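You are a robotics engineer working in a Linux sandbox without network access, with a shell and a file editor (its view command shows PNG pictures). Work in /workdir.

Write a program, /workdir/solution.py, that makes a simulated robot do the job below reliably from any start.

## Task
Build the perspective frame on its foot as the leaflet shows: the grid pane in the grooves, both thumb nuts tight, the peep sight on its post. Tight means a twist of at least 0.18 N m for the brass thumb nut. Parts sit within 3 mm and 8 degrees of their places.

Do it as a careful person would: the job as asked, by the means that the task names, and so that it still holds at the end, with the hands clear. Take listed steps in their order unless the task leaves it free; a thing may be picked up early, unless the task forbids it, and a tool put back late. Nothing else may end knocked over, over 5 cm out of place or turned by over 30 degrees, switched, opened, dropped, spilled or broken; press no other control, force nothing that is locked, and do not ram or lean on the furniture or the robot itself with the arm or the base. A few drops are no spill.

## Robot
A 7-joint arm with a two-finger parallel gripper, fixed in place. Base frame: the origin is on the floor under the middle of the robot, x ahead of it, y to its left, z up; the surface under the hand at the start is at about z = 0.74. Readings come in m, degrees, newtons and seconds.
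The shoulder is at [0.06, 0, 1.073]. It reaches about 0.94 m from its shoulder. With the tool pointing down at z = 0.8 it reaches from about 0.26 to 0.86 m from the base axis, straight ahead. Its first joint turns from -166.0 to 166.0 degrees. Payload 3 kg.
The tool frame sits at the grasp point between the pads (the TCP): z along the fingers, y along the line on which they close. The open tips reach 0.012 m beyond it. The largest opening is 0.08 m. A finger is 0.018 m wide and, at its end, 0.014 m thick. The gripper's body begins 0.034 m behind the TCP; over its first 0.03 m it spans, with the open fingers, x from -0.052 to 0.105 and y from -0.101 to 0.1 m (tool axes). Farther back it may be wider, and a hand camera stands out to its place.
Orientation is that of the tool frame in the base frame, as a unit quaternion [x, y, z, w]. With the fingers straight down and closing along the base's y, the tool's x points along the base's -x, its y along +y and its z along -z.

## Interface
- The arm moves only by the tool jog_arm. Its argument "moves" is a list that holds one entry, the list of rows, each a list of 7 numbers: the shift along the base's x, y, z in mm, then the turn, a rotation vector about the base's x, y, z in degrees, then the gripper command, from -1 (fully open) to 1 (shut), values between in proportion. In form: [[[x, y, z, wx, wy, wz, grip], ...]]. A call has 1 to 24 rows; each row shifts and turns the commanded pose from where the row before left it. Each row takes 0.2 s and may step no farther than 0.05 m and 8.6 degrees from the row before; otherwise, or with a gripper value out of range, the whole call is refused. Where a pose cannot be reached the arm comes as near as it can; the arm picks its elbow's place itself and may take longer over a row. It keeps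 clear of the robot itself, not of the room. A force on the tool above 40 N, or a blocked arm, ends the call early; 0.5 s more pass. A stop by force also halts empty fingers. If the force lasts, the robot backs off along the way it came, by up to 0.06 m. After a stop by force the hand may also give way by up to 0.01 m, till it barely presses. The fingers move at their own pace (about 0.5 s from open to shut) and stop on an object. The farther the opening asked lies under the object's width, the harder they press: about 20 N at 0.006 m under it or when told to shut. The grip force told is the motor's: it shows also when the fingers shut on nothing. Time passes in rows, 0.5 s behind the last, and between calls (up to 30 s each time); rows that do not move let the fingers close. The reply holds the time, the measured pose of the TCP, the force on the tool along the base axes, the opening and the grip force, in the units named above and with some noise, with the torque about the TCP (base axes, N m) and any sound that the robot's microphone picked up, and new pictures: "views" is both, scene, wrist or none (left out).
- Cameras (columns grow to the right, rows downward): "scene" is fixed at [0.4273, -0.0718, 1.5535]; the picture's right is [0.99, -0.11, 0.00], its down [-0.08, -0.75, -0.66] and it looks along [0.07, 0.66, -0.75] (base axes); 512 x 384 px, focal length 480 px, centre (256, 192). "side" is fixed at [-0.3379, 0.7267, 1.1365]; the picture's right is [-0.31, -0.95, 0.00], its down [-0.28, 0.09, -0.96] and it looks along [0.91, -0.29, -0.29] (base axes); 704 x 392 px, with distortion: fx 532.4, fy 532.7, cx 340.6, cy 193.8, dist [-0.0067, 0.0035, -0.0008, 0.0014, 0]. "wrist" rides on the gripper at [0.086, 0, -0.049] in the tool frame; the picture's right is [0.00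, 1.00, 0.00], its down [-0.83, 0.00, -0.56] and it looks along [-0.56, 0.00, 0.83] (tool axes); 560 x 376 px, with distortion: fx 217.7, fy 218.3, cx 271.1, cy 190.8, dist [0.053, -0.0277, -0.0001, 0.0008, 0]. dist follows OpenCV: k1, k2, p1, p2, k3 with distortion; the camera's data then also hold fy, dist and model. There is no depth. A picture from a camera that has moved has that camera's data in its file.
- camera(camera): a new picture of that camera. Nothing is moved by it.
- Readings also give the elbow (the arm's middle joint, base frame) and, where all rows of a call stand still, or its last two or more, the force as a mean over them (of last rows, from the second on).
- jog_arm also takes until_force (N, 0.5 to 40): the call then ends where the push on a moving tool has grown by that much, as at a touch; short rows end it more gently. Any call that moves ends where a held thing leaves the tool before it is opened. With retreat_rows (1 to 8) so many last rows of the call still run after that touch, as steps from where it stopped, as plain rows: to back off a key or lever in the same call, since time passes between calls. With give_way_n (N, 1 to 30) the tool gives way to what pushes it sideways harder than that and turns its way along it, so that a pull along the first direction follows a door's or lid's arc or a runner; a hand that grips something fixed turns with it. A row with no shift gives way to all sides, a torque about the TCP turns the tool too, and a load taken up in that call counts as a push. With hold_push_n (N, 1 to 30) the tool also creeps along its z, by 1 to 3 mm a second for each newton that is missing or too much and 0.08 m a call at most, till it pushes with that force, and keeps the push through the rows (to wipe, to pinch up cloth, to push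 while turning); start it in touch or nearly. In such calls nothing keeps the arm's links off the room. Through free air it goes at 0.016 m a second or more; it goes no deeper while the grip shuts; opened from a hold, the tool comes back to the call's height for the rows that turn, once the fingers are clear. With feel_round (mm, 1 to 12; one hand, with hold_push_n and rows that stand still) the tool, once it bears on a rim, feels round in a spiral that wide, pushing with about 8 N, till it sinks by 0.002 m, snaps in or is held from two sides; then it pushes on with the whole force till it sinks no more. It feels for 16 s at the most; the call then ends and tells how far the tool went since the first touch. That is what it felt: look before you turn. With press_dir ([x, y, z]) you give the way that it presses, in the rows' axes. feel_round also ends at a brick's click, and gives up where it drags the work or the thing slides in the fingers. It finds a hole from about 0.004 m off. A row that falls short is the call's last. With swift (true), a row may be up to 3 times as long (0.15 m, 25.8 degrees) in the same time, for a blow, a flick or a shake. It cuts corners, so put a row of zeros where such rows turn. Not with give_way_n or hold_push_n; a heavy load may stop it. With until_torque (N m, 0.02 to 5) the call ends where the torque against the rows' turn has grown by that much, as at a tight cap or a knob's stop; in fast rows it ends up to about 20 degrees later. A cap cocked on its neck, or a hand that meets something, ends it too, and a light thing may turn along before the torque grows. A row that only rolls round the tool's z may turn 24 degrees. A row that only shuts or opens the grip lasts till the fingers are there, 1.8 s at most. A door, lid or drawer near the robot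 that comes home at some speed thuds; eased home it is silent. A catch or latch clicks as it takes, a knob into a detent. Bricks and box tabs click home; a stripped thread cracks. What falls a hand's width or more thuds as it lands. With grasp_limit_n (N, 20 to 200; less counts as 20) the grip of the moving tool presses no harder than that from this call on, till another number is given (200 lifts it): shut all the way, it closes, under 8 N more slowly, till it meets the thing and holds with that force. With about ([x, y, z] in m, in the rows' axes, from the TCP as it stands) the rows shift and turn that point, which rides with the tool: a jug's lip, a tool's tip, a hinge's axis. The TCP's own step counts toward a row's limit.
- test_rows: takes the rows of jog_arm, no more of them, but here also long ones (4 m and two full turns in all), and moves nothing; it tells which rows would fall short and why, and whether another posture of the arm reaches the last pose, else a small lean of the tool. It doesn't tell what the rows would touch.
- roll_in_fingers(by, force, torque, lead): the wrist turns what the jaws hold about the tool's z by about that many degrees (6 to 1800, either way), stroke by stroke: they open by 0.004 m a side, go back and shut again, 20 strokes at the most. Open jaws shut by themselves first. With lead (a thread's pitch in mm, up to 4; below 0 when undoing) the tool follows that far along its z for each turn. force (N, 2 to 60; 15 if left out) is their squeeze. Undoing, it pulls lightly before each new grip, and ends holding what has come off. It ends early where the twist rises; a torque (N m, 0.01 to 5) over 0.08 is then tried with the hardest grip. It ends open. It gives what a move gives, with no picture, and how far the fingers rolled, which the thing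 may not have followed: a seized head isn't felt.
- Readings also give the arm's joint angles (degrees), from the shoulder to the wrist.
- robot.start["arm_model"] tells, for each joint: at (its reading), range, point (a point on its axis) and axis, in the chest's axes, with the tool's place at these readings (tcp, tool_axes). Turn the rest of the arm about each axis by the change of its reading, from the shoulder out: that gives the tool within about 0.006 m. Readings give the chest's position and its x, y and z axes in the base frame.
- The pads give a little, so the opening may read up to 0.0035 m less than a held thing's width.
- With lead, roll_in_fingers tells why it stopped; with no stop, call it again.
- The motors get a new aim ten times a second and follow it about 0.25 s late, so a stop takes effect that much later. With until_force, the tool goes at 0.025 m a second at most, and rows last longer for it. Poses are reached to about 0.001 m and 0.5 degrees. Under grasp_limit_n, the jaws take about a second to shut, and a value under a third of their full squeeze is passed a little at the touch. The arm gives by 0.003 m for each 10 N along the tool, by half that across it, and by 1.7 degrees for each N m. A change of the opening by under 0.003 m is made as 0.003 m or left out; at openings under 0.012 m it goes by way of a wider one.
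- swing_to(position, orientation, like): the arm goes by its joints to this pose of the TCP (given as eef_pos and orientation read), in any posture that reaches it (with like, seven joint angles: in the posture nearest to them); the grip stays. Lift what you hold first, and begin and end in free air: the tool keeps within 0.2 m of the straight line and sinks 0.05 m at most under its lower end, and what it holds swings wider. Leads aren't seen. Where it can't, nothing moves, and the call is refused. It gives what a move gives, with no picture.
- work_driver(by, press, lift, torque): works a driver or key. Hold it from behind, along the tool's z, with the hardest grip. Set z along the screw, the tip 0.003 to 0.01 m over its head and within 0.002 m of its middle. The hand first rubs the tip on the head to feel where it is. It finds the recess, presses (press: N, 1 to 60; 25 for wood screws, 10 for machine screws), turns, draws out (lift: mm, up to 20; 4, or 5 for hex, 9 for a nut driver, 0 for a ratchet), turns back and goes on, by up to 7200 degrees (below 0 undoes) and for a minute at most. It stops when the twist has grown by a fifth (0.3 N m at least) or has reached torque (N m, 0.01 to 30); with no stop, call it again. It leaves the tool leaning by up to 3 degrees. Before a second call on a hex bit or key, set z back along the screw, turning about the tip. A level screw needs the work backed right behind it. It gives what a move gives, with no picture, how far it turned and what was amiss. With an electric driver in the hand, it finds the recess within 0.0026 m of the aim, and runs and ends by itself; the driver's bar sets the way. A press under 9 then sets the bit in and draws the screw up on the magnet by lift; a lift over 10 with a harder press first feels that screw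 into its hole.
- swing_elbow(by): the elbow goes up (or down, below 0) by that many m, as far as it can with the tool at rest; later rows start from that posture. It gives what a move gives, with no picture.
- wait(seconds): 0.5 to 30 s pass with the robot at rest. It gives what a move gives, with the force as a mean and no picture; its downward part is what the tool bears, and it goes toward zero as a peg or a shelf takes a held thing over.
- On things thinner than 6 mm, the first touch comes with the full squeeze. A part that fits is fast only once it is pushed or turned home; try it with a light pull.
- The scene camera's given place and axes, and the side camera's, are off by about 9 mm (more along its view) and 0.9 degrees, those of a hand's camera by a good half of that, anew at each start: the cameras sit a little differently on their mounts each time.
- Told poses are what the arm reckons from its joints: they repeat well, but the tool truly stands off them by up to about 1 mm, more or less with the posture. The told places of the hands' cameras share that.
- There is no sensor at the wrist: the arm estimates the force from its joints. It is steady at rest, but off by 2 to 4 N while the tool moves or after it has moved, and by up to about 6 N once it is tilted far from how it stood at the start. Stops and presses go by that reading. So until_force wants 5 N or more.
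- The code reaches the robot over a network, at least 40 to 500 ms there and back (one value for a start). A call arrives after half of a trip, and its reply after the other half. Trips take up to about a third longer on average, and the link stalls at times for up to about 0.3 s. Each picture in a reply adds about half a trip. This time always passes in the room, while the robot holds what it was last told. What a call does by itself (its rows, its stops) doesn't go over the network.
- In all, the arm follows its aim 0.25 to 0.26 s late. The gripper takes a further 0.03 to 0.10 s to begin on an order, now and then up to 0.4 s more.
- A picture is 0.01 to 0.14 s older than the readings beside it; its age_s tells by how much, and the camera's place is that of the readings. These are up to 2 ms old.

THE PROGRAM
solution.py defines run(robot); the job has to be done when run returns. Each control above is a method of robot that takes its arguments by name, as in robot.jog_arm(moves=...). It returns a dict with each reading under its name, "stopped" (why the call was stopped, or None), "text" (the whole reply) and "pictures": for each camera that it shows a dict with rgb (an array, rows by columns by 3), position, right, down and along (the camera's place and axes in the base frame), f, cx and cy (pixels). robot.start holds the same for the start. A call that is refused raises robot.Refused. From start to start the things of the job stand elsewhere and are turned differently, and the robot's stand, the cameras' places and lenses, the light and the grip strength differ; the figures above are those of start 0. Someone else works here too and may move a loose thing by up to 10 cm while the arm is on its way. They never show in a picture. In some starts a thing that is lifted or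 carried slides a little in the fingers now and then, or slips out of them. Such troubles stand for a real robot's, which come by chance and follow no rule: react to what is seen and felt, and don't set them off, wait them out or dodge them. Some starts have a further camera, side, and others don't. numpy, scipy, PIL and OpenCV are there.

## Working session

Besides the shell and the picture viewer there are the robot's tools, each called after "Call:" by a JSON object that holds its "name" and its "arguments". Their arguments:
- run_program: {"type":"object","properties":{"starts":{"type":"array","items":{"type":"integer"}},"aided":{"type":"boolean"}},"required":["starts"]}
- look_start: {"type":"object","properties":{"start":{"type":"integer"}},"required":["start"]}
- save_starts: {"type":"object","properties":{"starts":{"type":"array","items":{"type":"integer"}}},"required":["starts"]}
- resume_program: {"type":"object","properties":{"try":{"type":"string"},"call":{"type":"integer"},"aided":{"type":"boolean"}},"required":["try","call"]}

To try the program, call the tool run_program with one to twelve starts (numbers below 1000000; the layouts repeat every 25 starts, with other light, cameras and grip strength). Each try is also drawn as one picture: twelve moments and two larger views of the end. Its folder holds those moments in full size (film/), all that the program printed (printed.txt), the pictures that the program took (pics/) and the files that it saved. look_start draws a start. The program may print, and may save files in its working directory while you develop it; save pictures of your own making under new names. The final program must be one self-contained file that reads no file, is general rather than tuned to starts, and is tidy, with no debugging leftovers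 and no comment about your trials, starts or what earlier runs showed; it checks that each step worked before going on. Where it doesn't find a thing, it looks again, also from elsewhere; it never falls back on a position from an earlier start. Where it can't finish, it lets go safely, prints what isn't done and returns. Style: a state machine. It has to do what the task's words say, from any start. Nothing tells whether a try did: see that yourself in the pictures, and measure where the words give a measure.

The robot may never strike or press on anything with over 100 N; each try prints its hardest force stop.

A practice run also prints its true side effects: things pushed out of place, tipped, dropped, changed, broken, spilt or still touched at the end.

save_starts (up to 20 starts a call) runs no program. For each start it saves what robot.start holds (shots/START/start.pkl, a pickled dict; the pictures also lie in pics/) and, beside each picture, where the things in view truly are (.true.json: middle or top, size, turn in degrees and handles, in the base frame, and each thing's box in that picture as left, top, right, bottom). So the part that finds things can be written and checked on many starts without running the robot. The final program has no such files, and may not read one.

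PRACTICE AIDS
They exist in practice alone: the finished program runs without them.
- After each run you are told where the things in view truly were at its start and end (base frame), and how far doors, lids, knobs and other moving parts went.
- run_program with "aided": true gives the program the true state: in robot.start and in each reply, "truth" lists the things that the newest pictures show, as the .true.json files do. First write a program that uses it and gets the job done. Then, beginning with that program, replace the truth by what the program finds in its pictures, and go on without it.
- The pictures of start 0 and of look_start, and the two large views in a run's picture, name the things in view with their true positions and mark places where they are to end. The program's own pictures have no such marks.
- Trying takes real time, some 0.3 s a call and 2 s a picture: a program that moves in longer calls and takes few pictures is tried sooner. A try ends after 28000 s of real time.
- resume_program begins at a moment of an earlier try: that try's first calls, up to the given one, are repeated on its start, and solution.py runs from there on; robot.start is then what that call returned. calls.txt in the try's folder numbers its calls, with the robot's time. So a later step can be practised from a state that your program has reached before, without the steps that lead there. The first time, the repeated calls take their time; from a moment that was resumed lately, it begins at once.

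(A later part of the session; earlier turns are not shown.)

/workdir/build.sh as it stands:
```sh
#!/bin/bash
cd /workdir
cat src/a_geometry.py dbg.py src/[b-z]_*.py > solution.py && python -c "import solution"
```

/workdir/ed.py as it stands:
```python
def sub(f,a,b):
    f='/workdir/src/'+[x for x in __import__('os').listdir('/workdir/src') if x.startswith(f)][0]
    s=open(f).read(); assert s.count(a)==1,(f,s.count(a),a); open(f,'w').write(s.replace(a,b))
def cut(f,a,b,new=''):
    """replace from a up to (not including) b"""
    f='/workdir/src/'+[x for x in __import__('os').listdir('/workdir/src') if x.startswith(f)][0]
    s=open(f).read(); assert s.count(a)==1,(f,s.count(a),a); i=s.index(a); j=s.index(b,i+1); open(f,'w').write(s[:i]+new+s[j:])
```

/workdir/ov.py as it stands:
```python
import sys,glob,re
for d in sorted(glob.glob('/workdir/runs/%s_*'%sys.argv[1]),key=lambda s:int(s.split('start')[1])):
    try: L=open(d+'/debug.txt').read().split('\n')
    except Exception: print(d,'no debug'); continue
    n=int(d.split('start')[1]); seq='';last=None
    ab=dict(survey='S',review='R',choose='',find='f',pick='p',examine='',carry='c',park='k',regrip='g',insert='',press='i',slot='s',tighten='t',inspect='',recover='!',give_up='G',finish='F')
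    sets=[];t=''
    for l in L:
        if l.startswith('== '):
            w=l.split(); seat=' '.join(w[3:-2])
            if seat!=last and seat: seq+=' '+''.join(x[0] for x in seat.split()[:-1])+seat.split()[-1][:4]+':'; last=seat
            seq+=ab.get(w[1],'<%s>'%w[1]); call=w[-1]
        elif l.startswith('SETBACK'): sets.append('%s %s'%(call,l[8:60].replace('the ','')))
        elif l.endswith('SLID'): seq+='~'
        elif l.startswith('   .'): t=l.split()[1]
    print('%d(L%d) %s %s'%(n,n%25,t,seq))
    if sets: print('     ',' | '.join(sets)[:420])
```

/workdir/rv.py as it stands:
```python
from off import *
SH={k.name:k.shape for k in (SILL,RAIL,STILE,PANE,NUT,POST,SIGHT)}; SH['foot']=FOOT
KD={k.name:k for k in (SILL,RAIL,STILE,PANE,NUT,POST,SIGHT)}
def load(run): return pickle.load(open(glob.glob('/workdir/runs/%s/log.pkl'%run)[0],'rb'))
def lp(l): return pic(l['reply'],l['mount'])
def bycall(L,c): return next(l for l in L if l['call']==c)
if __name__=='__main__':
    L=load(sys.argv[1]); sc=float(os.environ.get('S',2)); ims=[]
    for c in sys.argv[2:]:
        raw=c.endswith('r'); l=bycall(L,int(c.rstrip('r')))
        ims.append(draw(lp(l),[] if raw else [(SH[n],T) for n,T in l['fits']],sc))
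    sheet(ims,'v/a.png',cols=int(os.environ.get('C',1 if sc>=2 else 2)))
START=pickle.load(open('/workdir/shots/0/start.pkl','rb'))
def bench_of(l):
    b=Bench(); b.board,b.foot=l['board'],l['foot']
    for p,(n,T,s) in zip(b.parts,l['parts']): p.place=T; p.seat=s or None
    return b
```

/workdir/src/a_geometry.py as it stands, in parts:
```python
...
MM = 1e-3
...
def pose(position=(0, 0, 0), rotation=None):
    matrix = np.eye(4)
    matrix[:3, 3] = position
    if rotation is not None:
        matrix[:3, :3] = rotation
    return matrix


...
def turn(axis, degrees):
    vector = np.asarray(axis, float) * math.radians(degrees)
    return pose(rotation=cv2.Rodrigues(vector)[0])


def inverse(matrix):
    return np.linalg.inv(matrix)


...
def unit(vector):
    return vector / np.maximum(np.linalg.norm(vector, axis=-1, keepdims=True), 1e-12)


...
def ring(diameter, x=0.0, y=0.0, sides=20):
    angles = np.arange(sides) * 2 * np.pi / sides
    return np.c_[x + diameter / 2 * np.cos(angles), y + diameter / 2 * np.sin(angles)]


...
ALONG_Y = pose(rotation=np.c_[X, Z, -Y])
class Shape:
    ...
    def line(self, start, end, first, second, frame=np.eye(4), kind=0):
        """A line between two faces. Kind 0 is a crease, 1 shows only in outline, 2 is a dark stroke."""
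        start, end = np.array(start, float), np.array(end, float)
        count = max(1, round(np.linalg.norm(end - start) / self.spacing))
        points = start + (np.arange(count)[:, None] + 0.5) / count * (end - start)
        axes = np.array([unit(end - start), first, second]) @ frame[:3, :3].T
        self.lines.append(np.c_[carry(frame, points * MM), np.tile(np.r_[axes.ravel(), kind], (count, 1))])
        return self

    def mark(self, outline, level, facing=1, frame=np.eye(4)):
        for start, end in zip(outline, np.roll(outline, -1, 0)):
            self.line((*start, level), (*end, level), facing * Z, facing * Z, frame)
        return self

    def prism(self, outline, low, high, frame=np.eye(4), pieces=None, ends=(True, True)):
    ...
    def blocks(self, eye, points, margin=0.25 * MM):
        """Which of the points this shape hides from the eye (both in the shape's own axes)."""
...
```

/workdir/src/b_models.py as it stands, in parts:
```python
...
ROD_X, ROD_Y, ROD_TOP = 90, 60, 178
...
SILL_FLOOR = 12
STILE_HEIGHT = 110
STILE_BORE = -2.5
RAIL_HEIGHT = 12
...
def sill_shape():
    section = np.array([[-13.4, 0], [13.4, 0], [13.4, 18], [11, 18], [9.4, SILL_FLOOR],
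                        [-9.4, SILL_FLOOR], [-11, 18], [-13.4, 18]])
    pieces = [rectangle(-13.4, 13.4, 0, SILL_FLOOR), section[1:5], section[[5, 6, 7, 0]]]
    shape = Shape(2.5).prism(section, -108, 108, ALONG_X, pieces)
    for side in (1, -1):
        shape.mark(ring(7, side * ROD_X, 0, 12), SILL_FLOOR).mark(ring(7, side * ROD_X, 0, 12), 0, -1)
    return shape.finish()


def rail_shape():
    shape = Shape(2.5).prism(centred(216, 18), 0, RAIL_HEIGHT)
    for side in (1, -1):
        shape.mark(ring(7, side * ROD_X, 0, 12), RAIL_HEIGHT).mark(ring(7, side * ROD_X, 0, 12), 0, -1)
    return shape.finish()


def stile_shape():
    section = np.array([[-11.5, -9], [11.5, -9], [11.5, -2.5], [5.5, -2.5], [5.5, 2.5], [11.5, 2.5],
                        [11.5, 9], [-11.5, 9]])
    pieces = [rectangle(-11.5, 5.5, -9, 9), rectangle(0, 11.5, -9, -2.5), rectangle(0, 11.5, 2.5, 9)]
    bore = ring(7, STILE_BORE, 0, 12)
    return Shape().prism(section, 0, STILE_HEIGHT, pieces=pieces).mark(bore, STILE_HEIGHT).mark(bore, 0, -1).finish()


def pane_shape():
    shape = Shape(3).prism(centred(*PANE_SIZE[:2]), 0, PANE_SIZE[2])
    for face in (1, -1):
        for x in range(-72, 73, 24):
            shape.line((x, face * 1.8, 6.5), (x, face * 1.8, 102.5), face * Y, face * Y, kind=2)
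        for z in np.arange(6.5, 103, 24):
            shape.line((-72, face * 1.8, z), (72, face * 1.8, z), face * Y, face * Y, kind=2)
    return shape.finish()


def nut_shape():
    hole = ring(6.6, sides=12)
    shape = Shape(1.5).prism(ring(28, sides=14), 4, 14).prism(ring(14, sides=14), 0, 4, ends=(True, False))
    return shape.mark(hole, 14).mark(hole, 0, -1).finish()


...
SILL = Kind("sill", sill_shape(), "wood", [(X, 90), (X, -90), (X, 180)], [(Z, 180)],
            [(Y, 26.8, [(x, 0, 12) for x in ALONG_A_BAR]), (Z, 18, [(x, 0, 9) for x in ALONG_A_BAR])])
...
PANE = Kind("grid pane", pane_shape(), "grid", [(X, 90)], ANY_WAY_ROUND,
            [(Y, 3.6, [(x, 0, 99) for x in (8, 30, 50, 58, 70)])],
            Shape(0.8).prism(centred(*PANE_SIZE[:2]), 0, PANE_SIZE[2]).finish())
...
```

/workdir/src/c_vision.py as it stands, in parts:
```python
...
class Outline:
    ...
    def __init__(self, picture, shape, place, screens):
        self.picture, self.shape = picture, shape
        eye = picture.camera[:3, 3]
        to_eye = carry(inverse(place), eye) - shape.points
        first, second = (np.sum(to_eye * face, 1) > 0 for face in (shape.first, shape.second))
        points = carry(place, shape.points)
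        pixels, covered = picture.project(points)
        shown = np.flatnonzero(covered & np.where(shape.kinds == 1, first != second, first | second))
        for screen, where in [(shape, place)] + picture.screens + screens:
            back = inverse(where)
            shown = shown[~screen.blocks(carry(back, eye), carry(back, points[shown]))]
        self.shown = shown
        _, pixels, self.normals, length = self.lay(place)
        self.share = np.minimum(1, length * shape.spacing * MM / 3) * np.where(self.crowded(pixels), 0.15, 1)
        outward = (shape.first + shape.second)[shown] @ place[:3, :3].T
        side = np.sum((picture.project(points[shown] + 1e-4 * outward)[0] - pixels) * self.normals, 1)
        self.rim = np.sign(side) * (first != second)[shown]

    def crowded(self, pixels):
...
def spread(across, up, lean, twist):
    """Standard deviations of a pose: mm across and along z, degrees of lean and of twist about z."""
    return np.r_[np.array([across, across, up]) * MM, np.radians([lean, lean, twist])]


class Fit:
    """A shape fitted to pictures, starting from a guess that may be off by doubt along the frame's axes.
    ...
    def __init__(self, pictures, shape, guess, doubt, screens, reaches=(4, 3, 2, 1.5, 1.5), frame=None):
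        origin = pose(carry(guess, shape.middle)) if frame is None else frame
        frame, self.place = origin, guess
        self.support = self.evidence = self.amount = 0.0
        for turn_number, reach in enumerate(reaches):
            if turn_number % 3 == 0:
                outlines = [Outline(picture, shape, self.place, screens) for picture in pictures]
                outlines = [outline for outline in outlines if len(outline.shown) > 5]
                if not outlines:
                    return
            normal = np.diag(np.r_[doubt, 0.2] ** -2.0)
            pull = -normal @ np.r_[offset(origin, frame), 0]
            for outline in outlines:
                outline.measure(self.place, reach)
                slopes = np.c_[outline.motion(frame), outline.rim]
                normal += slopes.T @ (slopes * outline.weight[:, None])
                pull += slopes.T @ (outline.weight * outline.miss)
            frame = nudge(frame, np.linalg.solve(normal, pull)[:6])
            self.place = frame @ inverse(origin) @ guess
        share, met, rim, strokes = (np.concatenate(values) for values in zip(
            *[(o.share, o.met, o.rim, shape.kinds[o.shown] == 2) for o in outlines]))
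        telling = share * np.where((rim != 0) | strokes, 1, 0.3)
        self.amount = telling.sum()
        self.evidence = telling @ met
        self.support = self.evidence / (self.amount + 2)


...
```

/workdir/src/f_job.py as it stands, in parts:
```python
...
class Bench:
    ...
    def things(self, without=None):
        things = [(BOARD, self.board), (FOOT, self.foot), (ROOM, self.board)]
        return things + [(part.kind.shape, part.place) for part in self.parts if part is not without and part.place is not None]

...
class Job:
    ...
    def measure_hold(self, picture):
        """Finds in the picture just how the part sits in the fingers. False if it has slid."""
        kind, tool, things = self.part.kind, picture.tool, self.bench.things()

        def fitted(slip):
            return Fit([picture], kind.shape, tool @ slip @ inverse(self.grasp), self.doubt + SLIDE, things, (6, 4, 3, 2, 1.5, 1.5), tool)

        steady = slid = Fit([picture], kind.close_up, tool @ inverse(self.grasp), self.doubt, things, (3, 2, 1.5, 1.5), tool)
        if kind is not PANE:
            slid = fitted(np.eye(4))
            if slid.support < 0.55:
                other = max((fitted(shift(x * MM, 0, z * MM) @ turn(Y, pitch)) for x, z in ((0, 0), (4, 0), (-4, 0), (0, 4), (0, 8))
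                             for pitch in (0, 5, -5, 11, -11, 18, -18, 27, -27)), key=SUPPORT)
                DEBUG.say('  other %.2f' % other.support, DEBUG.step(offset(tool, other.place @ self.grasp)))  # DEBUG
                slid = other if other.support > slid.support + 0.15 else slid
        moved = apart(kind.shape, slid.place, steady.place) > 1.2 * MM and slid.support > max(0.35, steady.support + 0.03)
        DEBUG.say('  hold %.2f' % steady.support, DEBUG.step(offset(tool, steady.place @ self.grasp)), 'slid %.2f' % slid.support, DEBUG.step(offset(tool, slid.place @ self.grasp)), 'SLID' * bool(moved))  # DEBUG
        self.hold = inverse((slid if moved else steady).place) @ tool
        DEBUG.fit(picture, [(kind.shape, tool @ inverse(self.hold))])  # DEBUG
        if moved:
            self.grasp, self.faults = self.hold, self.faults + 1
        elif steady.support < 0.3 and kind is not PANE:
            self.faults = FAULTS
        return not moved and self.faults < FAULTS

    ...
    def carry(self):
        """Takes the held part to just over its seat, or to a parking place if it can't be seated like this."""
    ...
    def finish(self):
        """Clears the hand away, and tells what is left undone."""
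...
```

View /workdir/v/a.png

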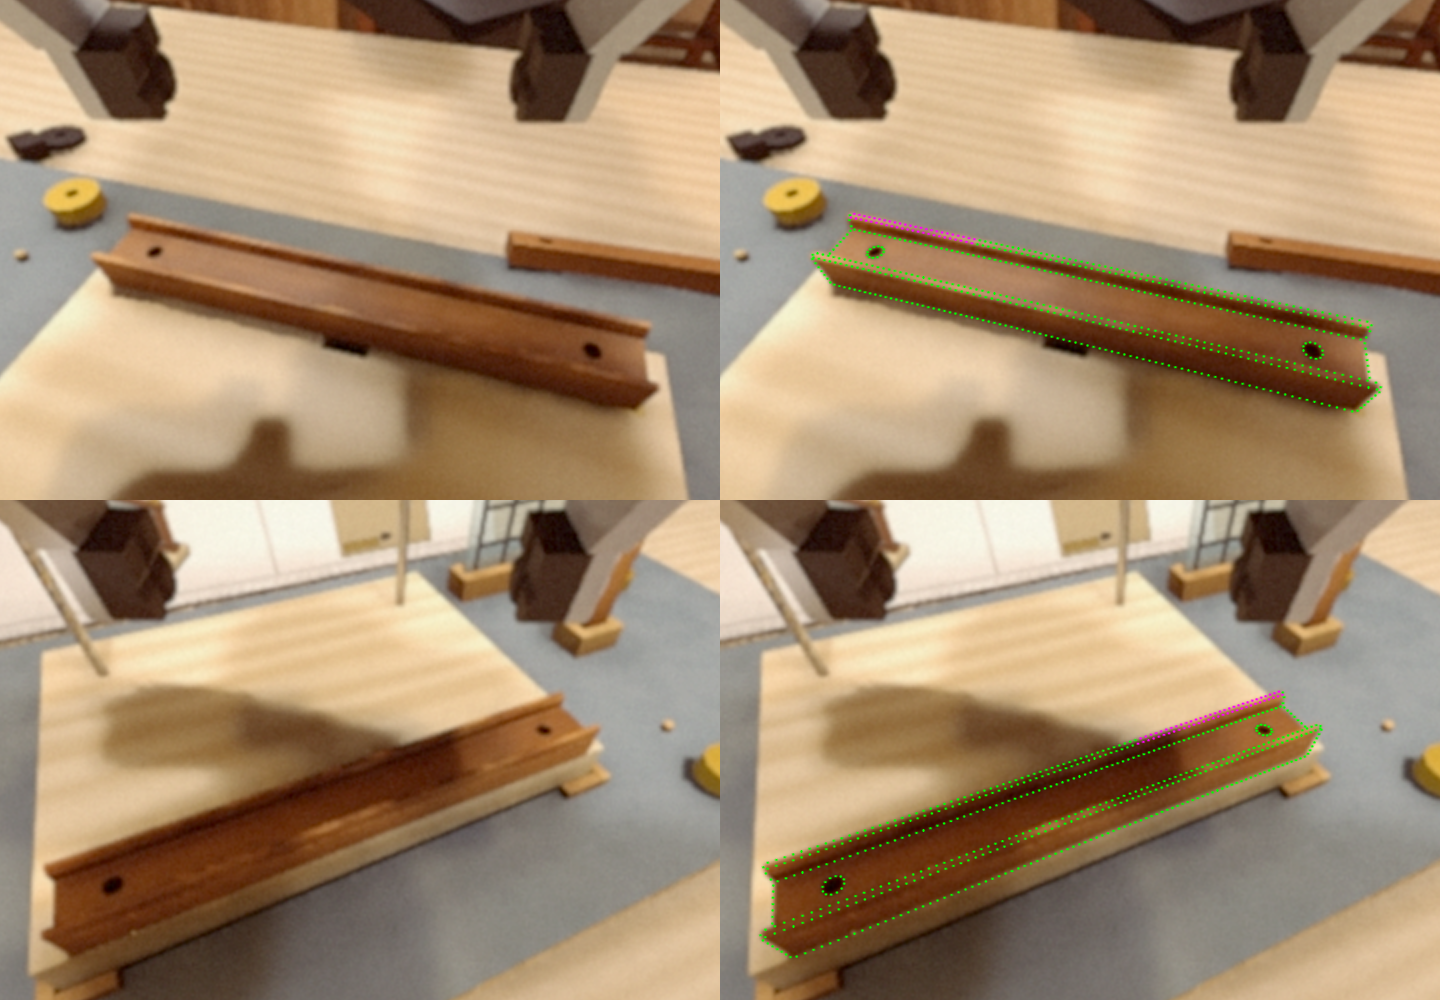

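```bash
cd /workdir && python - <<'EOF'
from ed import *
sub('c','''        self.rim = np.sign(side) * (first != second)[shown]
''','''        outer = (first != second)[shown]
        if len(shape.solids) > 1:
            own_eye = carry(inverse(place), eye)
            beside = shape.points[shown] + 0.5 * MM * (shape.first + shape.second)[shown]
            outer &= ~shape.blocks(own_eye, beside + 2 * shape.radius * unit(beside - own_eye), 0)
        self.rim = np.sign(side) * outer
''')
sub('f','''        elif steady.support < 0.3 and kind is not PANE:
''','''        elif steady.support < 0.3 and kind.colour == "wood":
''')
EOF
./build.sh; python - <<'EOF'
from rv import *
L=load('020_start202')
for a,z in ((51,59),(72,84),(97,109)):
    ls=[l for l in L if a<l['call']<=z]; P=[lp(l) for l in ls]; b=bench_of(ls[0])
    sill=[p for p in b.parts if p.kind is SILL][0]; th=b.things(sill)
    f=Fit(P,SILL.shape,sill.place,spread(1.5,1,1.5,3),th)
    m=pose(SILL.shape.middle); g=Fit(P,SILL.shape,f.place@m@turn(X,180)@inverse(m),spread(1.5,1,1.5,3),th)
    print([('%.0f %.2f %.0f %.0f'%(x.place[2,2],x.support,x.evidence,x.amount)) for x in (f,g)])
EOF
cat t10.py
```

```text
['1 0.61 463 754', '-1 0.59 367 620']
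['-1 0.59 314 533', '1 0.68 520 764']
['-1 0.60 318 533', '1 0.67 496 735']
from t9 import *
def perr(k,A,B):
    if k is NUT: 
        a=angle_between(A[:3,2],B[:3,2]); return 1000*np.linalg.norm(carry(A,k.shape.middle)-carry(B,k.shape.middle)),min(a,180-a)
    return min(((1000*np.linalg.norm(carry(A@t,k.shape.middle)-carry(B,k.shape.middle)),np.degrees(np.linalg.norm(offset(A@t,B)[3:]))) for t in k.twins),key=sum)
if __name__=='__main__':
  for n in (list(map(int,sys.argv[1:])) or oracle):
    L,P,bo,fo=loadsurvey(n); pale=pale_wood(P,fo)
    things=[(BOARD,bo),(FOOT,fo),(ROOM,bo)]+[(KINDS[r[0]].shape,r[1]) for r in oracle[n] if KINDS[r[0]] in HOLDERS]
    line=''; t0=time.time()
    for k in (SILL,RAIL,NUT,NUT,SIGHT):
        F=Search(P,k,pale,things,bo).best()
        if F is None: line+=' %s none|'%k.name[-4:]; continue
        e=min((perr(k,F.place,r[1]) for r in oracle[n] if r[0]==k.name),key=sum)
        line+=' %s %.2f %.1f %.0f|'%(k.name[-4:],F.merit,*e); things.append((k.shape,F.place))
    print(n,line,'%.0fs'%(time.time()-t0),flush=True)
```

```bash
cd /workdir && python - <<'EOF'
from ed import *
sub('a','Kind 0 is a crease, 1 shows only in outline, 2 is a dark stroke."""','Kind 0 is a crease, 1 shows only in outline, 2 is a dark stroke, 3 a hole\'s rim."""')
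sub('a','''    def mark(self, outline, level, facing=1, frame=np.eye(4)):
        for start, end in zip(outline, np.roll(outline, -1, 0)):
            self.line((*start, level), (*end, level), facing * Z, facing * Z, frame)
        return self
''','''    def mark(self, outline, level, facing=1, frame=np.eye(4), kind=0):
        for start, end in zip(outline, np.roll(outline, -1, 0)):
            self.line((*start, level), (*end, level), facing * Z, facing * Z, frame, kind)
        return self

    def bore(self, diameter, x, y, low, high, frame=np.eye(4)):
        outline = ring(diameter, x, y, 12)
        return self.mark(outline, high, 1, frame, 3).mark(outline, low, -1, frame, 3)
''')
sub('b','shape.mark(ring(7, side * ROD_X, 0, 12), SILL_FLOOR).mark(ring(7, side * ROD_X, 0, 12), 0, -1)','shape.bore(7, side * ROD_X, 0, 0, SILL_FLOOR)')
sub('b','shape.mark(ring(7, side * ROD_X, 0, 12), RAIL_HEIGHT).mark(ring(7, side * ROD_X, 0, 12), 0, -1)','shape.bore(7, side * ROD_X, 0, 0, RAIL_HEIGHT)')
sub('b','''    bore = ring(7, STILE_BORE, 0, 12)
''','')
sub('b','.mark(bore, STILE_HEIGHT).mark(bore, 0, -1).finish()','.bore(7, STILE_BORE, 0, 0, STILE_HEIGHT).finish()')
sub('b','''    hole = ring(6.6, sides=12)
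''','')
sub('b','shape.mark(hole, 14).mark(hole, 0, -1).finish()','shape.bore(6.6, 0, 0, 0, 14).finish()')
sub('b','''    for face in (1, -1):
        shape.mark(ring(7, 0, 29, 12), face * 2.5, face, ALONG_Y)
    return shape.finish()''','''    return shape.bore(7, 0, 29, -2.5, 2.5, ALONG_Y).finish()''')
sub('c','share, met, rim, strokes = (','share, met, rim, marks = (')
sub('c','shape.kinds[o.shown] == 2) for o in outlines]','shape.kinds[o.shown] >= 2) for o in outlines]')
sub('c','(rim != 0) | strokes, 1, 0.3)','(rim != 0) | marks, 1, 0.3)')
EOF
./build.sh; python - <<'EOF'
from rv import *
L=load('020_start202')
for a,z in ((51,59),(72,84),(97,109)):
    ls=[l for l in L if a<l['call']<=z]; P=[lp(l) for l in ls]; b=bench_of(ls[0])
    sill=[p for p in b.parts if p.kind is SILL][0]; th=b.things(sill)
    f=Fit(P,SILL.shape,sill.place,spread(1.5,1,1.5,3),th)
    m=pose(SILL.shape.middle); g=Fit(P,SILL.shape,f.place@m@turn(X,180)@inverse(m),spread(1.5,1,1.5,3),th)
    print([('%.0f %.2f %.0f %.0f'%(x.place[2,2],x.support,x.evidence,x.amount)) for x in (f,g)])
EOF
(timeout 500 python t10.py 100 102 105 107 111 115 > o1.txt &  timeout 500 python t10.py 101 112 116 120 121 122 > o2.txt; wait); cat o1.txt o2.txt
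```

```text
['1 0.62 498 798', '-1 0.56 374 664']
['-1 0.56 321 576', '1 0.69 558 807']
['-1 0.56 325 576', '1 0.68 532 778']
100  sill 0.86 0.0 0| rail 0.99 0.0 0|  nut 0.86 0.0 0|  nut 0.88 0.0 0| ight 0.86 0.0 0| 35s
102  sill 0.85 0.0 0| rail 0.85 0.0 0|  nut 0.82 0.0 0|  nut 0.82 0.0 0| ight 0.85 0.0 0| 46s
105  sill 0.92 0.0 0| rail 0.74 0.1 0|  nut 0.89 0.0 0|  nut 0.83 0.0 0| ight 0.84 0.0 0| 42s
107  sill 0.96 0.0 0| rail 0.98 0.0 0|  nut 0.92 0.0 0|  nut 0.88 0.0 0| ight 0.89 0.0 0| 36s
111  sill 0.94 0.0 0| rail 0.90 0.0 0|  nut 0.93 0.0 0|  nut 0.89 0.0 0| ight 0.63 0.0 0| 46s
115  sill 0.92 0.0 0| rail 0.94 0.0 0|  nut 0.93 0.0 0|  nut 0.84 0.0 0| ight 0.85 0.0 0| 38s
101  sill 0.94 0.0 0| rail 1.00 0.0 0|  nut 0.93 0.0 0|  nut 0.85 0.0 0| ight 0.82 0.0 0| 40s
112  sill 0.96 0.0 0| rail 0.94 0.0 0|  nut 0.92 0.0 0|  nut 0.92 0.0 0| ight 0.94 0.0 0| 36s
116  sill 0.87 0.0 0| rail 0.99 0.0 0|  nut 0.90 0.0 0|  nut 0.82 0.0 0| ight 0.85 0.0 0| 42s
120  sill 0.94 0.0 0| rail 1.01 0.0 0|  nut 0.95 0.0 0|  nut 0.84 0.0 0| ight 0.89 0.0 0| 36s
121  sill 0.86 0.0 0| rail 0.92 0.0 0|  nut 0.80 0.1 0|  nut 0.81 0.0 0| ight 0.87 0.1 0| 38s
122  sill 0.85 0.0 0| rail 0.96 0.0 0|  nut 0.89 0.0 0|  nut 0.85 0.1 0| ight 0.86 0.0 0| 30s
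```

Call:
{"name": "run_program", "arguments": {"starts": [200,201,203,205,207,208,209,210,211,212,213,215], "aided": true}}

```text
start 200: the program ran to its end; ended at 1036 s after 311 calls; force stops 0; side effects: none; picture: runs/021_start200/film.png
truly, at the start (base frame, m): lipped sill middle [0.378, 0.675, 0.761], turned 45.0 degrees; head rail middle [0.332, 0.721, 0.758], turned 45.0 degrees; grooved stile middle [0.249, 0.734, 0.807], turned -45.0 degrees; grooved stile middle [0.32, 0.804, 0.807], turned -45.0 degrees; grid pane middle [0.732, 0.449, 0.81], turned -45.0 degrees; sight post middle [0.64, 0.414, 0.791], turned -45.0 degrees; peep sight middle [0.418, 0.343, 0.746], turned 133.0 degrees; brass thumb nut middle [0.668, 0.352, 0.759], turned 158.0 degrees; brass thumb nut middle [0.656, 0.281, 0.759], turned 149.0 degrees
truly, at the end (base frame, m): lipped sill middle [0.541, 0.597, 0.785], turned -45.0 degrees; head rail middle [0.54, 0.598, 0.904], turned -45.0 degrees; grooved stile middle [0.478, 0.659, 0.843], turned -45.0 degrees; grooved stile middle [0.602, 0.535, 0.843], turned 136.0 degrees; grid pane middle [0.54, 0.597, 0.842], turned -45.0 degrees; sight post middle [0.45, 0.507, 0.797], turned -45.0 degrees; peep sight middle [0.449, 0.507, 0.844], turned -45.0 degrees; brass thumb nut middle [0.604, 0.534, 0.917], turned 146.0 degrees; brass thumb nut middle [0.477, 0.661, 0.917], turned 149.0 degrees; frame foot middle [0.498, 0.555, 0.835], turned -45.0 degrees; frame parts board middle [0.499, 0.555, 0.757], turned -45.0 degrees; perspective frame leaflet middle [0.691, 0.748, 0.873], turned -45.0 degrees
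The frame is built.

start 201: the program ran to its end; ended at 814 s after 235 calls; force stops 0; side effects: none; picture: runs/021_start201/film.png
truly, at the start (base frame, m): lipped sill middle [0.378, 0.691, 0.761], turned -148.0 degrees; head rail middle [0.162, 0.715, 0.746], turned -135.0 degrees; grooved stile middle [0.249, 0.734, 0.807], turned -45.0 degrees; grooved stile middle [0.32, 0.804, 0.807], turned -45.0 degrees; grid pane middle [0.732, 0.449, 0.81], turned -45.0 degrees; sight post middle [0.64, 0.414, 0.791], turned -45.0 degrees; peep sight middle [0.747, 0.333, 0.774], turned -68.0 degrees; brass thumb nut middle [0.595, 0.323, 0.759], turned 22.0 degrees; brass thumb nut middle [0.664, 0.227, 0.753], turned -24.0 degrees
truly, at the end (base frame, m): lipped sill middle [0.541, 0.597, 0.785], turned 135.0 degrees; head rail middle [0.541, 0.597, 0.904], turned 135.0 degrees; grooved stile middle [0.479, 0.659, 0.843], turned -45.0 degrees; grooved stile middle [0.603, 0.534, 0.843], turned 135.0 degrees; grid pane middle [0.54, 0.597, 0.842], turned 135.0 degrees; sight post middle [0.45, 0.507, 0.797], turned -45.0 degrees; peep sight middle [0.45, 0.507, 0.844], turned -45.0 degrees; brass thumb nut middle [0.605, 0.533, 0.917], turned -1.0 degrees; brass thumb nut middle [0.478, 0.661, 0.917], turned -82.0 degrees; frame foot middle [0.499, 0.555, 0.835], turned -45.0 degrees; frame parts board middle [0.499, 0.555, 0.757], turned -45.0 degrees; perspective frame leaflet middle [0.675, 0.76, 0.873], turned -45.0 degrees
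The frame is built.

start 203: the program ran to its end; ended at 595 s after 269 calls; force stops 0; side effects: none; picture: runs/021_start203/film.png
truly, at the start (base frame, m): lipped sill middle [0.449, 0.605, 0.761], turned 45.0 degrees; head rail middle [0.403, 0.651, 0.758], turned 45.0 degrees; grooved stile middle [0.32, 0.663, 0.807], turned -45.0 degrees; grooved stile middle [0.391, 0.734, 0.807], turned -45.0 degrees; grid pane middle [0.803, 0.378, 0.81], turned -45.0 degrees; sight post middle [0.711, 0.343, 0.791], turned -45.0 degrees; peep sight middle [0.551, 0.303, 0.774], turned -32.0 degrees; brass thumb nut middle [0.746, 0.167, 0.75], turned -168.0 degrees; brass thumb nut middle [0.635, 0.305, 0.759], turned -47.0 degrees; frame foot middle [0.569, 0.484, 0.835], turned -45.0 degrees; frame parts board middle [0.569, 0.484, 0.757], turned -45.0 degrees
truly, at the end (base frame, m): lipped sill middle [0.612, 0.527, 0.785], turned -45.0 degrees; head rail middle [0.403, 0.651, 0.758], turned 45.0 degrees; grooved stile middle [0.55, 0.589, 0.843], turned -45.0 degrees; grooved stile middle [0.674, 0.465, 0.843], turned 135.0 degrees; grid pane middle [0.504, 0.523, 0.778], turned -47.0 degrees; sight post middle [0.711, 0.343, 0.791], turned -45.0 degrees; peep sight middle [0.551, 0.303, 0.774], turned -32.0 degrees; brass thumb nut middle [0.746, 0.167, 0.75], turned -168.0 degrees; brass thumb nut middle [0.635, 0.305, 0.759], turned -47.0 degrees; frame foot middle [0.569, 0.484, 0.835], turned -45.0 degrees; frame parts board middle [0.569, 0.484, 0.757], turned -45.0 degrees
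Stopped because the grid pane is nowhere to be seen. Not done: the grid pane, the head rail, the right thumb nut, the left thumb nut, the post, the peep sight.

start 205: the program ran to its end; ended at 2748 s after 768 calls; force stops 1, the hardest at 40 N; side effects: none; picture: runs/021_start205/film.png
truly, at the start (base frame, m): lipped sill middle [0.378, 0.675, 0.761], turned 45.0 degrees; head rail middle [0.253, 0.562, 0.749], turned 135.0 degrees; grooved stile middle [0.249, 0.734, 0.807], turned -45.0 degrees; grooved stile middle [0.32, 0.804, 0.807], turned -45.0 degrees; grid pane middle [0.732, 0.449, 0.81], turned -45.0 degrees; sight post middle [0.64, 0.414, 0.791], turned -45.0 degrees; peep sight middle [0.605, 0.288, 0.774], turned -112.0 degrees; brass thumb nut middle [0.483, 0.368, 0.759], turned 37.0 degrees; brass thumb nut middle [0.667, 0.231, 0.753], turned -77.0 degrees
truly, at the end (base frame, m): lipped sill middle [0.541, 0.597, 0.895], turned -45.0 degrees; head rail middle [0.257, 0.565, 0.749], turned 134.0 degrees; grooved stile middle [0.249, 0.734, 0.807], turned -45.0 degrees; grooved stile middle [0.32, 0.804, 0.807], turned -45.0 degrees; grid pane middle [0.729, 0.446, 0.81], turned -45.0 degrees; sight post middle [0.64, 0.414, 0.791], turned -45.0 degrees; peep sight middle [0.605, 0.288, 0.774], turned -112.0 degrees; brass thumb nut middle [0.483, 0.368, 0.759], turned 37.0 degrees; brass thumb nut middle [0.667, 0.231, 0.752], turned -76.0 degrees
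Stopped because the fingers missed the sill. Not done: the sill, the right stile, the left stile, the grid pane, the head rail, the right thumb nut, the left thumb nut, the post, the peep sight.

start 207: the program ran to its end; ended at 1046 s after 376 calls; force stops 0; side effects: none; picture: runs/021_start207/film.png
truly, at the start (base frame, m): lipped sill middle [0.343, 0.711, 0.761], turned 45.0 degrees; head rail middle [0.31, 0.785, 0.758], turned 57.0 degrees; grooved stile middle [0.214, 0.769, 0.807], turned -45.0 degrees; grooved stile middle [0.285, 0.84, 0.807], turned -45.0 degrees; grid pane middle [0.696, 0.484, 0.81], turned -45.0 degrees; sight post middle [0.605, 0.449, 0.791], turned -45.0 degrees; peep sight middle [0.544, 0.323, 0.774], turned -84.0 degrees; brass thumb nut middle [0.611, 0.287, 0.759], turned -66.0 degrees; brass thumb nut middle [0.475, 0.338, 0.753], turned -50.0 degrees; frame foot middle [0.463, 0.59, 0.835], turned -45.0 degrees; frame parts board middle [0.463, 0.59, 0.757], turned -45.0 degrees
truly, at the end (base frame, m): lipped sill middle [0.506, 0.633, 0.785], turned -45.0 degrees; head rail middle [0.506, 0.633, 0.904], turned 135.0 degrees; grooved stile middle [0.445, 0.695, 0.843], turned -43.0 degrees; grooved stile middle [0.568, 0.571, 0.843], turned 135.0 degrees; grid pane middle [0.507, 0.633, 0.842], turned 135.0 degrees; sight post middle [0.415, 0.543, 0.797], turned -45.0 degrees; peep sight middle [0.415, 0.543, 0.844], turned -45.0 degrees; brass thumb nut middle [0.442, 0.697, 0.917], turned -54.0 degrees; brass thumb nut middle [0.57, 0.569, 0.917], turned -50.0 degrees; frame foot middle [0.463, 0.591, 0.835], turned -45.0 degrees; frame parts board middle [0.463, 0.59,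 0.757], turned -45.0 degrees; perspective frame leaflet middle [0.654, 0.789, 0.873], turned -45.0 degrees
The frame is built.

start 208: the program ran to its end; ended at 1333 s after 500 calls; force stops 0; side effects: none; picture: runs/021_start208/film.png
truly, at the start (base frame, m): lipped sill middle [0.449, 0.605, 0.761], turned 45.0 degrees; head rail middle [0.508, 0.77, 0.758], turned 43.0 degrees; grooved stile middle [0.32, 0.663, 0.807], turned -45.0 degrees; grooved stile middle [0.391, 0.734, 0.807], turned -45.0 degrees; grid pane middle [0.803, 0.378, 0.81], turned -45.0 degrees; sight post middle [0.711, 0.343, 0.791], turned -45.0 degrees; peep sight middle [0.618, 0.293, 0.774], turned 45.0 degrees; brass thumb nut middle [0.512, 0.344, 0.759], turned -41.0 degrees; brass thumb nut middle [0.629, 0.217, 0.759], turned 80.0 degrees; frame foot middle [0.569, 0.484, 0.835], turned -45.0 degrees
truly, at the end (base frame, m): lipped sill middle [0.611, 0.526, 0.785], turned 135.0 degrees; head rail middle [0.611, 0.527, 0.904], turned -45.0 degrees; grooved stile middle [0.549, 0.589, 0.843], turned -45.0 degrees; grooved stile middle [0.673, 0.465, 0.843], turned 134.0 degrees; grid pane middle [0.611, 0.527, 0.842], turned -45.0 degrees; sight post middle [0.521, 0.436, 0.797], turned -45.0 degrees; peep sight middle [0.521, 0.436, 0.844], turned -45.0 degrees; brass thumb nut middle [0.674, 0.463, 0.917], turned -53.0 degrees; brass thumb nut middle [0.547, 0.59, 0.917], turned 84.0 degrees; frame foot middle [0.568, 0.484, 0.835], turned -45.0 degrees; frame parts board middle [0.569, 0.484, 0.757], turned -45.0 degrees; perspective frame leaflet middle [0.757, 0.672, 0.873], turned -45.0 degrees
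The frame is built.

start 209: the program ran to its end; ended at 1171 s after 425 calls; force stops 0; side effects: none; picture: runs/021_start209/film.png
truly, at the start (base frame, m): lipped sill middle [0.343, 0.711, 0.761], turned 45.0 degrees; head rail middle [0.337, 0.816, 0.758], turned -136.0 degrees; grooved stile middle [0.214, 0.769, 0.807], turned -45.0 degrees; grooved stile middle [0.285, 0.84, 0.807], turned -45.0 degrees; grid pane middle [0.696, 0.484, 0.81], turned -45.0 degrees; sight post middle [0.605, 0.449, 0.791], turned -45.0 degrees; peep sight middle [0.548, 0.305, 0.774], turned -54.0 degrees; brass thumb nut middle [0.414, 0.407, 0.752], turned 124.0 degrees; brass thumb nut middle [0.652, 0.426, 0.759], turned 91.0 degrees
truly, at the end (base frame, m): lipped sill middle [0.505, 0.633, 0.785], turned -45.0 degrees; head rail middle [0.505, 0.634, 0.904], turned -45.0 degrees; grooved stile middle [0.443, 0.696, 0.843], turned -45.0 degrees; grooved stile middle [0.567, 0.572, 0.843], turned 134.0 degrees; grid pane middle [0.505, 0.634, 0.842], turned 135.0 degrees; sight post middle [0.415, 0.543, 0.797], turned -45.0 degrees; peep sight middle [0.415, 0.543, 0.844], turned -45.0 degrees; brass thumb nut middle [0.441, 0.697, 0.917], turned 115.0 degrees; brass thumb nut middle [0.569, 0.57, 0.917], turned 65.0 degrees; frame foot middle [0.463, 0.591, 0.835], turned -45.0 degrees; frame parts board middle [0.463, 0.59, 0.757], turned -45.0 degrees; perspective frame leaflet middle [0.663, 0.77, 0.873], turned -46.0 degrees
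The frame is built.

start 210: the program ran to its end; ended at 776 s after 232 calls; force stops 0; side effects: none; picture: runs/021_start210/film.png
truly, at the start (base frame, m): lipped sill middle [0.52, 0.534, 0.761], turned 45.0 degrees; head rail middle [0.474, 0.58, 0.758], turned 45.0 degrees; grooved stile middle [0.391, 0.592, 0.807], turned -45.0 degrees; grooved stile middle [0.461, 0.663, 0.807], turned -45.0 degrees; grid pane middle [0.873, 0.308, 0.81], turned -45.0 degrees; sight post middle [0.781, 0.272, 0.791], turned -45.0 degrees; peep sight middle [0.668, 0.194, 0.774], turned -63.0 degrees; brass thumb nut middle [0.836, 0.113, 0.749], turned 66.0 degrees; brass thumb nut middle [0.732, 0.218, 0.759], turned 56.0 degrees
truly, at the end (base frame, m): lipped sill middle [0.681, 0.456, 0.785], turned -45.0 degrees; head rail middle [0.681, 0.456, 0.904], turned -45.0 degrees; grooved stile middle [0.619, 0.518, 0.843], turned -44.0 degrees; grooved stile middle [0.743, 0.394, 0.843], turned 134.0 degrees; grid pane middle [0.681, 0.456, 0.842], turned -45.0 degrees; sight post middle [0.591, 0.366, 0.797], turned -45.0 degrees; peep sight middle [0.591, 0.366, 0.844], turned -45.0 degrees; brass thumb nut middle [0.618, 0.519, 0.917], turned -107.0 degrees; brass thumb nut middle [0.745, 0.392, 0.917], turned 26.0 degrees; frame foot middle [0.639, 0.413, 0.835], turned -45.0 degrees; frame parts board middle [0.64, 0.414, 0.757], turned -45.0 degrees; perspective frame leaflet middle [0.827, 0.601, 0.873], turned -45.0 degrees
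The frame is built.

start 211: the program ran to its end; ended at 816 s after 246 calls; force stops 0; side effects: none; picture: runs/021_start211/film.png
truly, at the start (base frame, m): lipped sill middle [0.378, 0.675, 0.761], turned 45.0 degrees; head rail middle [0.242, 0.573, 0.754], turned 145.0 degrees; grooved stile middle [0.249, 0.734, 0.807], turned -45.0 degrees; grooved stile middle [0.32, 0.804, 0.807], turned -45.0 degrees; grid pane middle [0.732, 0.449, 0.81], turned -45.0 degrees; sight post middle [0.64, 0.414, 0.791], turned -45.0 degrees; peep sight middle [0.672, 0.378, 0.774], turned -145.0 degrees; brass thumb nut middle [0.538, 0.309, 0.759], turned 175.0 degrees; brass thumb nut middle [0.445, 0.376, 0.752], turned 160.0 degrees; frame foot middle [0.499, 0.555, 0.835], turned -45.0 degrees; frame parts board middle [0.499, 0.555, 0.757], turned -45.0 degrees
truly, at the end (base frame, m): lipped sill middle [0.541, 0.597, 0.785], turned -45.0 degrees; head rail middle [0.541, 0.597, 0.904], turned 135.0 degrees; grooved stile middle [0.479, 0.659, 0.843], turned -45.0 degrees; grooved stile middle [0.602, 0.535, 0.843], turned 135.0 degrees; grid pane middle [0.541, 0.597, 0.842], turned 135.0 degrees; sight post middle [0.45, 0.507, 0.797], turned -45.0 degrees; peep sight middle [0.45, 0.507, 0.844], turned 135.0 degrees; brass thumb nut middle [0.477, 0.661, 0.917], turned 170.0 degrees; brass thumb nut middle [0.604, 0.533, 0.917], turned -88.0 degrees; frame foot middle [0.498, 0.555, 0.835], turned -45.0 degrees; frame parts board middle [0.499, 0.555, 0.757], turned -45.0 degrees; perspective frame leaflet middle [0.686, 0.742, 0.873], turned -45.0 degrees
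The frame is built.

start 212: the program ran to its end; ended at 973 s after 326 calls; force stops 0; side effects: none; picture: runs/021_start212/film.png
truly, at the start (base frame, m): lipped sill middle [0.449, 0.605, 0.761], turned 45.0 degrees; head rail middle [0.315, 0.557, 0.758], turned 43.0 degrees; grooved stile middle [0.32, 0.663, 0.807], turned -45.0 degrees; grooved stile middle [0.391, 0.734, 0.807], turned -45.0 degrees; grid pane middle [0.803, 0.378, 0.81], turned -45.0 degrees; sight post middle [0.711, 0.343, 0.791], turned -45.0 degrees; peep sight middle [0.563, 0.23, 0.746], turned -46.0 degrees; brass thumb nut middle [0.555, 0.322, 0.759], turned 59.0 degrees; brass thumb nut middle [0.628, 0.193, 0.75], turned 169.0 degrees
truly, at the end (base frame, m): lipped sill middle [0.611, 0.526, 0.785], turned 135.0 degrees; head rail middle [0.611, 0.526, 0.904], turned -45.0 degrees; grooved stile middle [0.549, 0.588, 0.843], turned -45.0 degrees; grooved stile middle [0.673, 0.464, 0.843], turned 136.0 degrees; grid pane middle [0.612, 0.526, 0.842], turned -45.0 degrees; sight post middle [0.52, 0.436, 0.797], turned -45.0 degrees; peep sight middle [0.521, 0.436, 0.844], turned 134.0 degrees; brass thumb nut middle [0.675, 0.463, 0.917], turned 28.0 degrees; brass thumb nut middle [0.547, 0.59, 0.917], turned 62.0 degrees; frame foot middle [0.568, 0.484, 0.835], turned -45.0 degrees; frame parts board middle [0.569, 0.484, 0.757], turned -45.0 degrees; perspective frame leaflet middle [0.768, 0.676, 0.873], turned -45.0 degrees
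The frame is built.

start 213: the program ran to its end; ended at 988 s after 327 calls; force stops 0; side effects: none; picture: runs/021_start213/film.png
truly, at the start (base frame, m): lipped sill middle [0.414, 0.64, 0.761], turned 45.0 degrees; head rail middle [0.345, 0.658, 0.758], turned -132.0 degrees; grooved stile middle [0.285, 0.698, 0.807], turned -45.0 degrees; grooved stile middle [0.355, 0.769, 0.807], turned -45.0 degrees; grid pane middle [0.767, 0.414, 0.81], turned -45.0 degrees; sight post middle [0.675, 0.378, 0.791], turned -45.0 degrees; peep sight middle [0.606, 0.255, 0.774], turned -92.0 degrees; brass thumb nut middle [0.539, 0.276, 0.749], turned -179.0 degrees; brass thumb nut middle [0.773, 0.258, 0.748], turned -48.0 degrees; frame foot middle [0.534, 0.52, 0.835], turned -45.0 degrees; frame parts board middle [0.534, 0.52, 0.757], turned -45.0 degrees
truly, at the end (base frame, m): lipped sill middle [0.576, 0.563, 0.785], turned -45.0 degrees; head rail middle [0.577, 0.563, 0.904], turned 135.0 degrees; grooved stile middle [0.515, 0.625, 0.843], turned -43.0 degrees; grooved stile middle [0.639, 0.501, 0.843], turned 135.0 degrees; grid pane middle [0.577, 0.563, 0.842], turned -45.0 degrees; sight post middle [0.486, 0.472, 0.797], turned -45.0 degrees; peep sight middle [0.486, 0.473, 0.844], turned 135.0 degrees; brass thumb nut middle [0.64, 0.499, 0.917], turned 66.0 degrees; brass thumb nut middle [0.512, 0.627, 0.917], turned -90.0 degrees; frame foot middle [0.534, 0.52, 0.835], turned -45.0 degrees; frame parts board middle [0.534, 0.52, 0.757], turned -45.0 degrees; perspective frame leaflet middle [0.738, 0.704, 0.873], turned -45.0 degrees
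The frame is built.

start 215: the program ran to its end; ended at 735 s after 206 calls; force stops 0; side effects: none; picture: runs/021_start215/film.png
truly, at the start (base frame, m): lipped sill middle [0.409, 0.588, 0.761], turned -158.0 degrees; head rail middle [0.413, 0.785, 0.758], turned -42.0 degrees; grooved stile middle [0.32, 0.663, 0.807], turned -45.0 degrees; grooved stile middle [0.391, 0.734, 0.807], turned -45.0 degrees; grid pane middle [0.803, 0.378, 0.81], turned -45.0 degrees; sight post middle [0.711, 0.343, 0.791], turned -45.0 degrees; peep sight middle [0.552, 0.316, 0.774], turned -36.0 degrees; brass thumb nut middle [0.717, 0.267, 0.759], turned 96.0 degrees; brass thumb nut middle [0.762, 0.352, 0.759], turned 91.0 degrees
truly, at the end (base frame, m): lipped sill middle [0.611, 0.527, 0.785], turned 135.0 degrees; head rail middle [0.611, 0.527, 0.904], turned -45.0 degrees; grooved stile middle [0.549, 0.589, 0.843], turned -44.0 degrees; grooved stile middle [0.673, 0.465, 0.843], turned 134.0 degrees; grid pane middle [0.611, 0.527, 0.842], turned -45.0 degrees; sight post middle [0.52, 0.436, 0.797], turned -45.0 degrees; peep sight middle [0.521, 0.436, 0.844], turned -45.0 degrees; brass thumb nut middle [0.547, 0.59, 0.917], turned 86.0 degrees; brass thumb nut middle [0.674, 0.463, 0.917], turned 80.0 degrees; frame foot middle [0.568, 0.484, 0.835], turned -45.0 degrees; frame parts board middle [0.569, 0.484, 0.757], turned -45.0 degrees; perspective frame leaflet middle [0.757, 0.681, 0.873], turned -45.0 degrees
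The frame is built.
```

```bash
cd /workdir; python ov.py 021
```

```text
200(L0) t1036 S sill:pci rstil:pci lstil:p~ci gpane:pcs hrail:p~c!Rfpc~ci rtnut:pct ltnut:pc~ct post:R!Rfp~ci psigh:pfp~c~ciF
      115 head rail slipped out of fingers | 206 post is nowhere to be seen
201(L1) t814 S sill:pci rstil:pci lstil:pci gpane:pcs hrail:pc~ci rtnut:pct ltnut:pckfpct post:pc~ci psigh:pc~ciF
203(L3) t594 S sill:pci rstil:pci lstil:pci gpane:pc!R!R!R!R!R!R!R!R!RGF
      92 grid pane slipped out of fingers | 97 grid pane is nowhere to be seen | 117 grid pane is nowhere to be seen | 136 grid pane is nowhere to be seen | 155 grid pane is nowhere to be seen | 174 grid pane is nowhere to be seen | 193 grid pane is nowhere to be seen | 212 grid pane is nowhere to be seen | 231 grid pane is nowhere to be seen | 250 grid pane is nowhere to be seen
205(L5) t2748 S sill:pci!fRfp!RfR!Rfp!RfR!R!R!RfR!RfRfRfRfRfRfRfRfRfRfRfRfRfRfRfp!RfRfRfRfpGF
      32 sill does not go in | 79 there is no way to grasp sill | 104 sill is nowhere to be seen | 147 hand was stopped: stopped in row 3: force on | 180 sill is nowhere to be seen | 199 sill is nowhere to be seen | 218 sill is nowhere to be seen | 261 sill is nowhere to be seen | 651 fingers missed sill | 759 fingers missed sill
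207(L7) t1046 S sill:pci rstil:pckfpci lstil:pci gpane:pcs hrail:pci rtnut:p!Rfpckfpckfpct ltnut:pct post:R!Rfp~ci psigh:p~cifpciF
      146 thumb nut slipped out of fingers | 265 post is nowhere to be seen
208(L8) t1333 S sill:p~ckfp!Rfp!Rfpci rstil:pc!Rfpckfpc~c~c!Rfpckfpci lstil:pc~ci!f gpane:pcs hrail:pci rtnut:pct ltnut:pct post:p~ci psigh:p~cifp~c~ci!~kfpciF
      41 sill slipped out of fingers | 75 sill slipped out of fingers | 136 stile slipped out of fingers | 203 stile slipped out of fingers | 295 left stile does not go in | 461 peep sight does not go in
209(L9) t1171 S sill:p!Rfpci rstil:p~ckfpci lstil:p~ci gpane:pfpcs hrail:pci rtnut:pct ltnut:pfp!Rfpckfpc~ckfpct post:R!Rfp~ci psigh:pciF
      18 sill slipped out of fingers | 236 fingers missed thumb nut | 339 post is nowhere to be seen
210(L10) t775 S sill:pci rstil:pci lstil:pci gpane:pcs hrail:pci rtnut:pct ltnut:pckfpct post:p~ci psigh:pciF
211(L11) t816 S sill:pci rstil:pc~ci lstil:pci gpane:pcs hrail:pci rtnut:pckfpct ltnut:pct post:p~c~ci psigh:fpciF
212(L12) t973 S sill:pc~ckfpci rstil:pci lstil:pci gpane:pcs!gcs hrail:pci rtnut:pct ltnut:pckfpct post:p~ckfp~c~c~ci psigh:pfpc~cifF
      121 grid pane does not go into its grooves
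213(L13) t988 S sill:pci rstil:pci lstil:pci gpane:pcs hrail:pc~ci rtnut:pckfpct ltnut:p~ckfpct post:p~ci psigh:p~cifp~c~ci!kfpciF
      284 peep sight does not go in
215(L15) t735 S sill:pci rstil:pci lstil:pci gpane:pcs hrail:p~ci rtnut:pct ltnut:pct post:pci psigh:pciF
```

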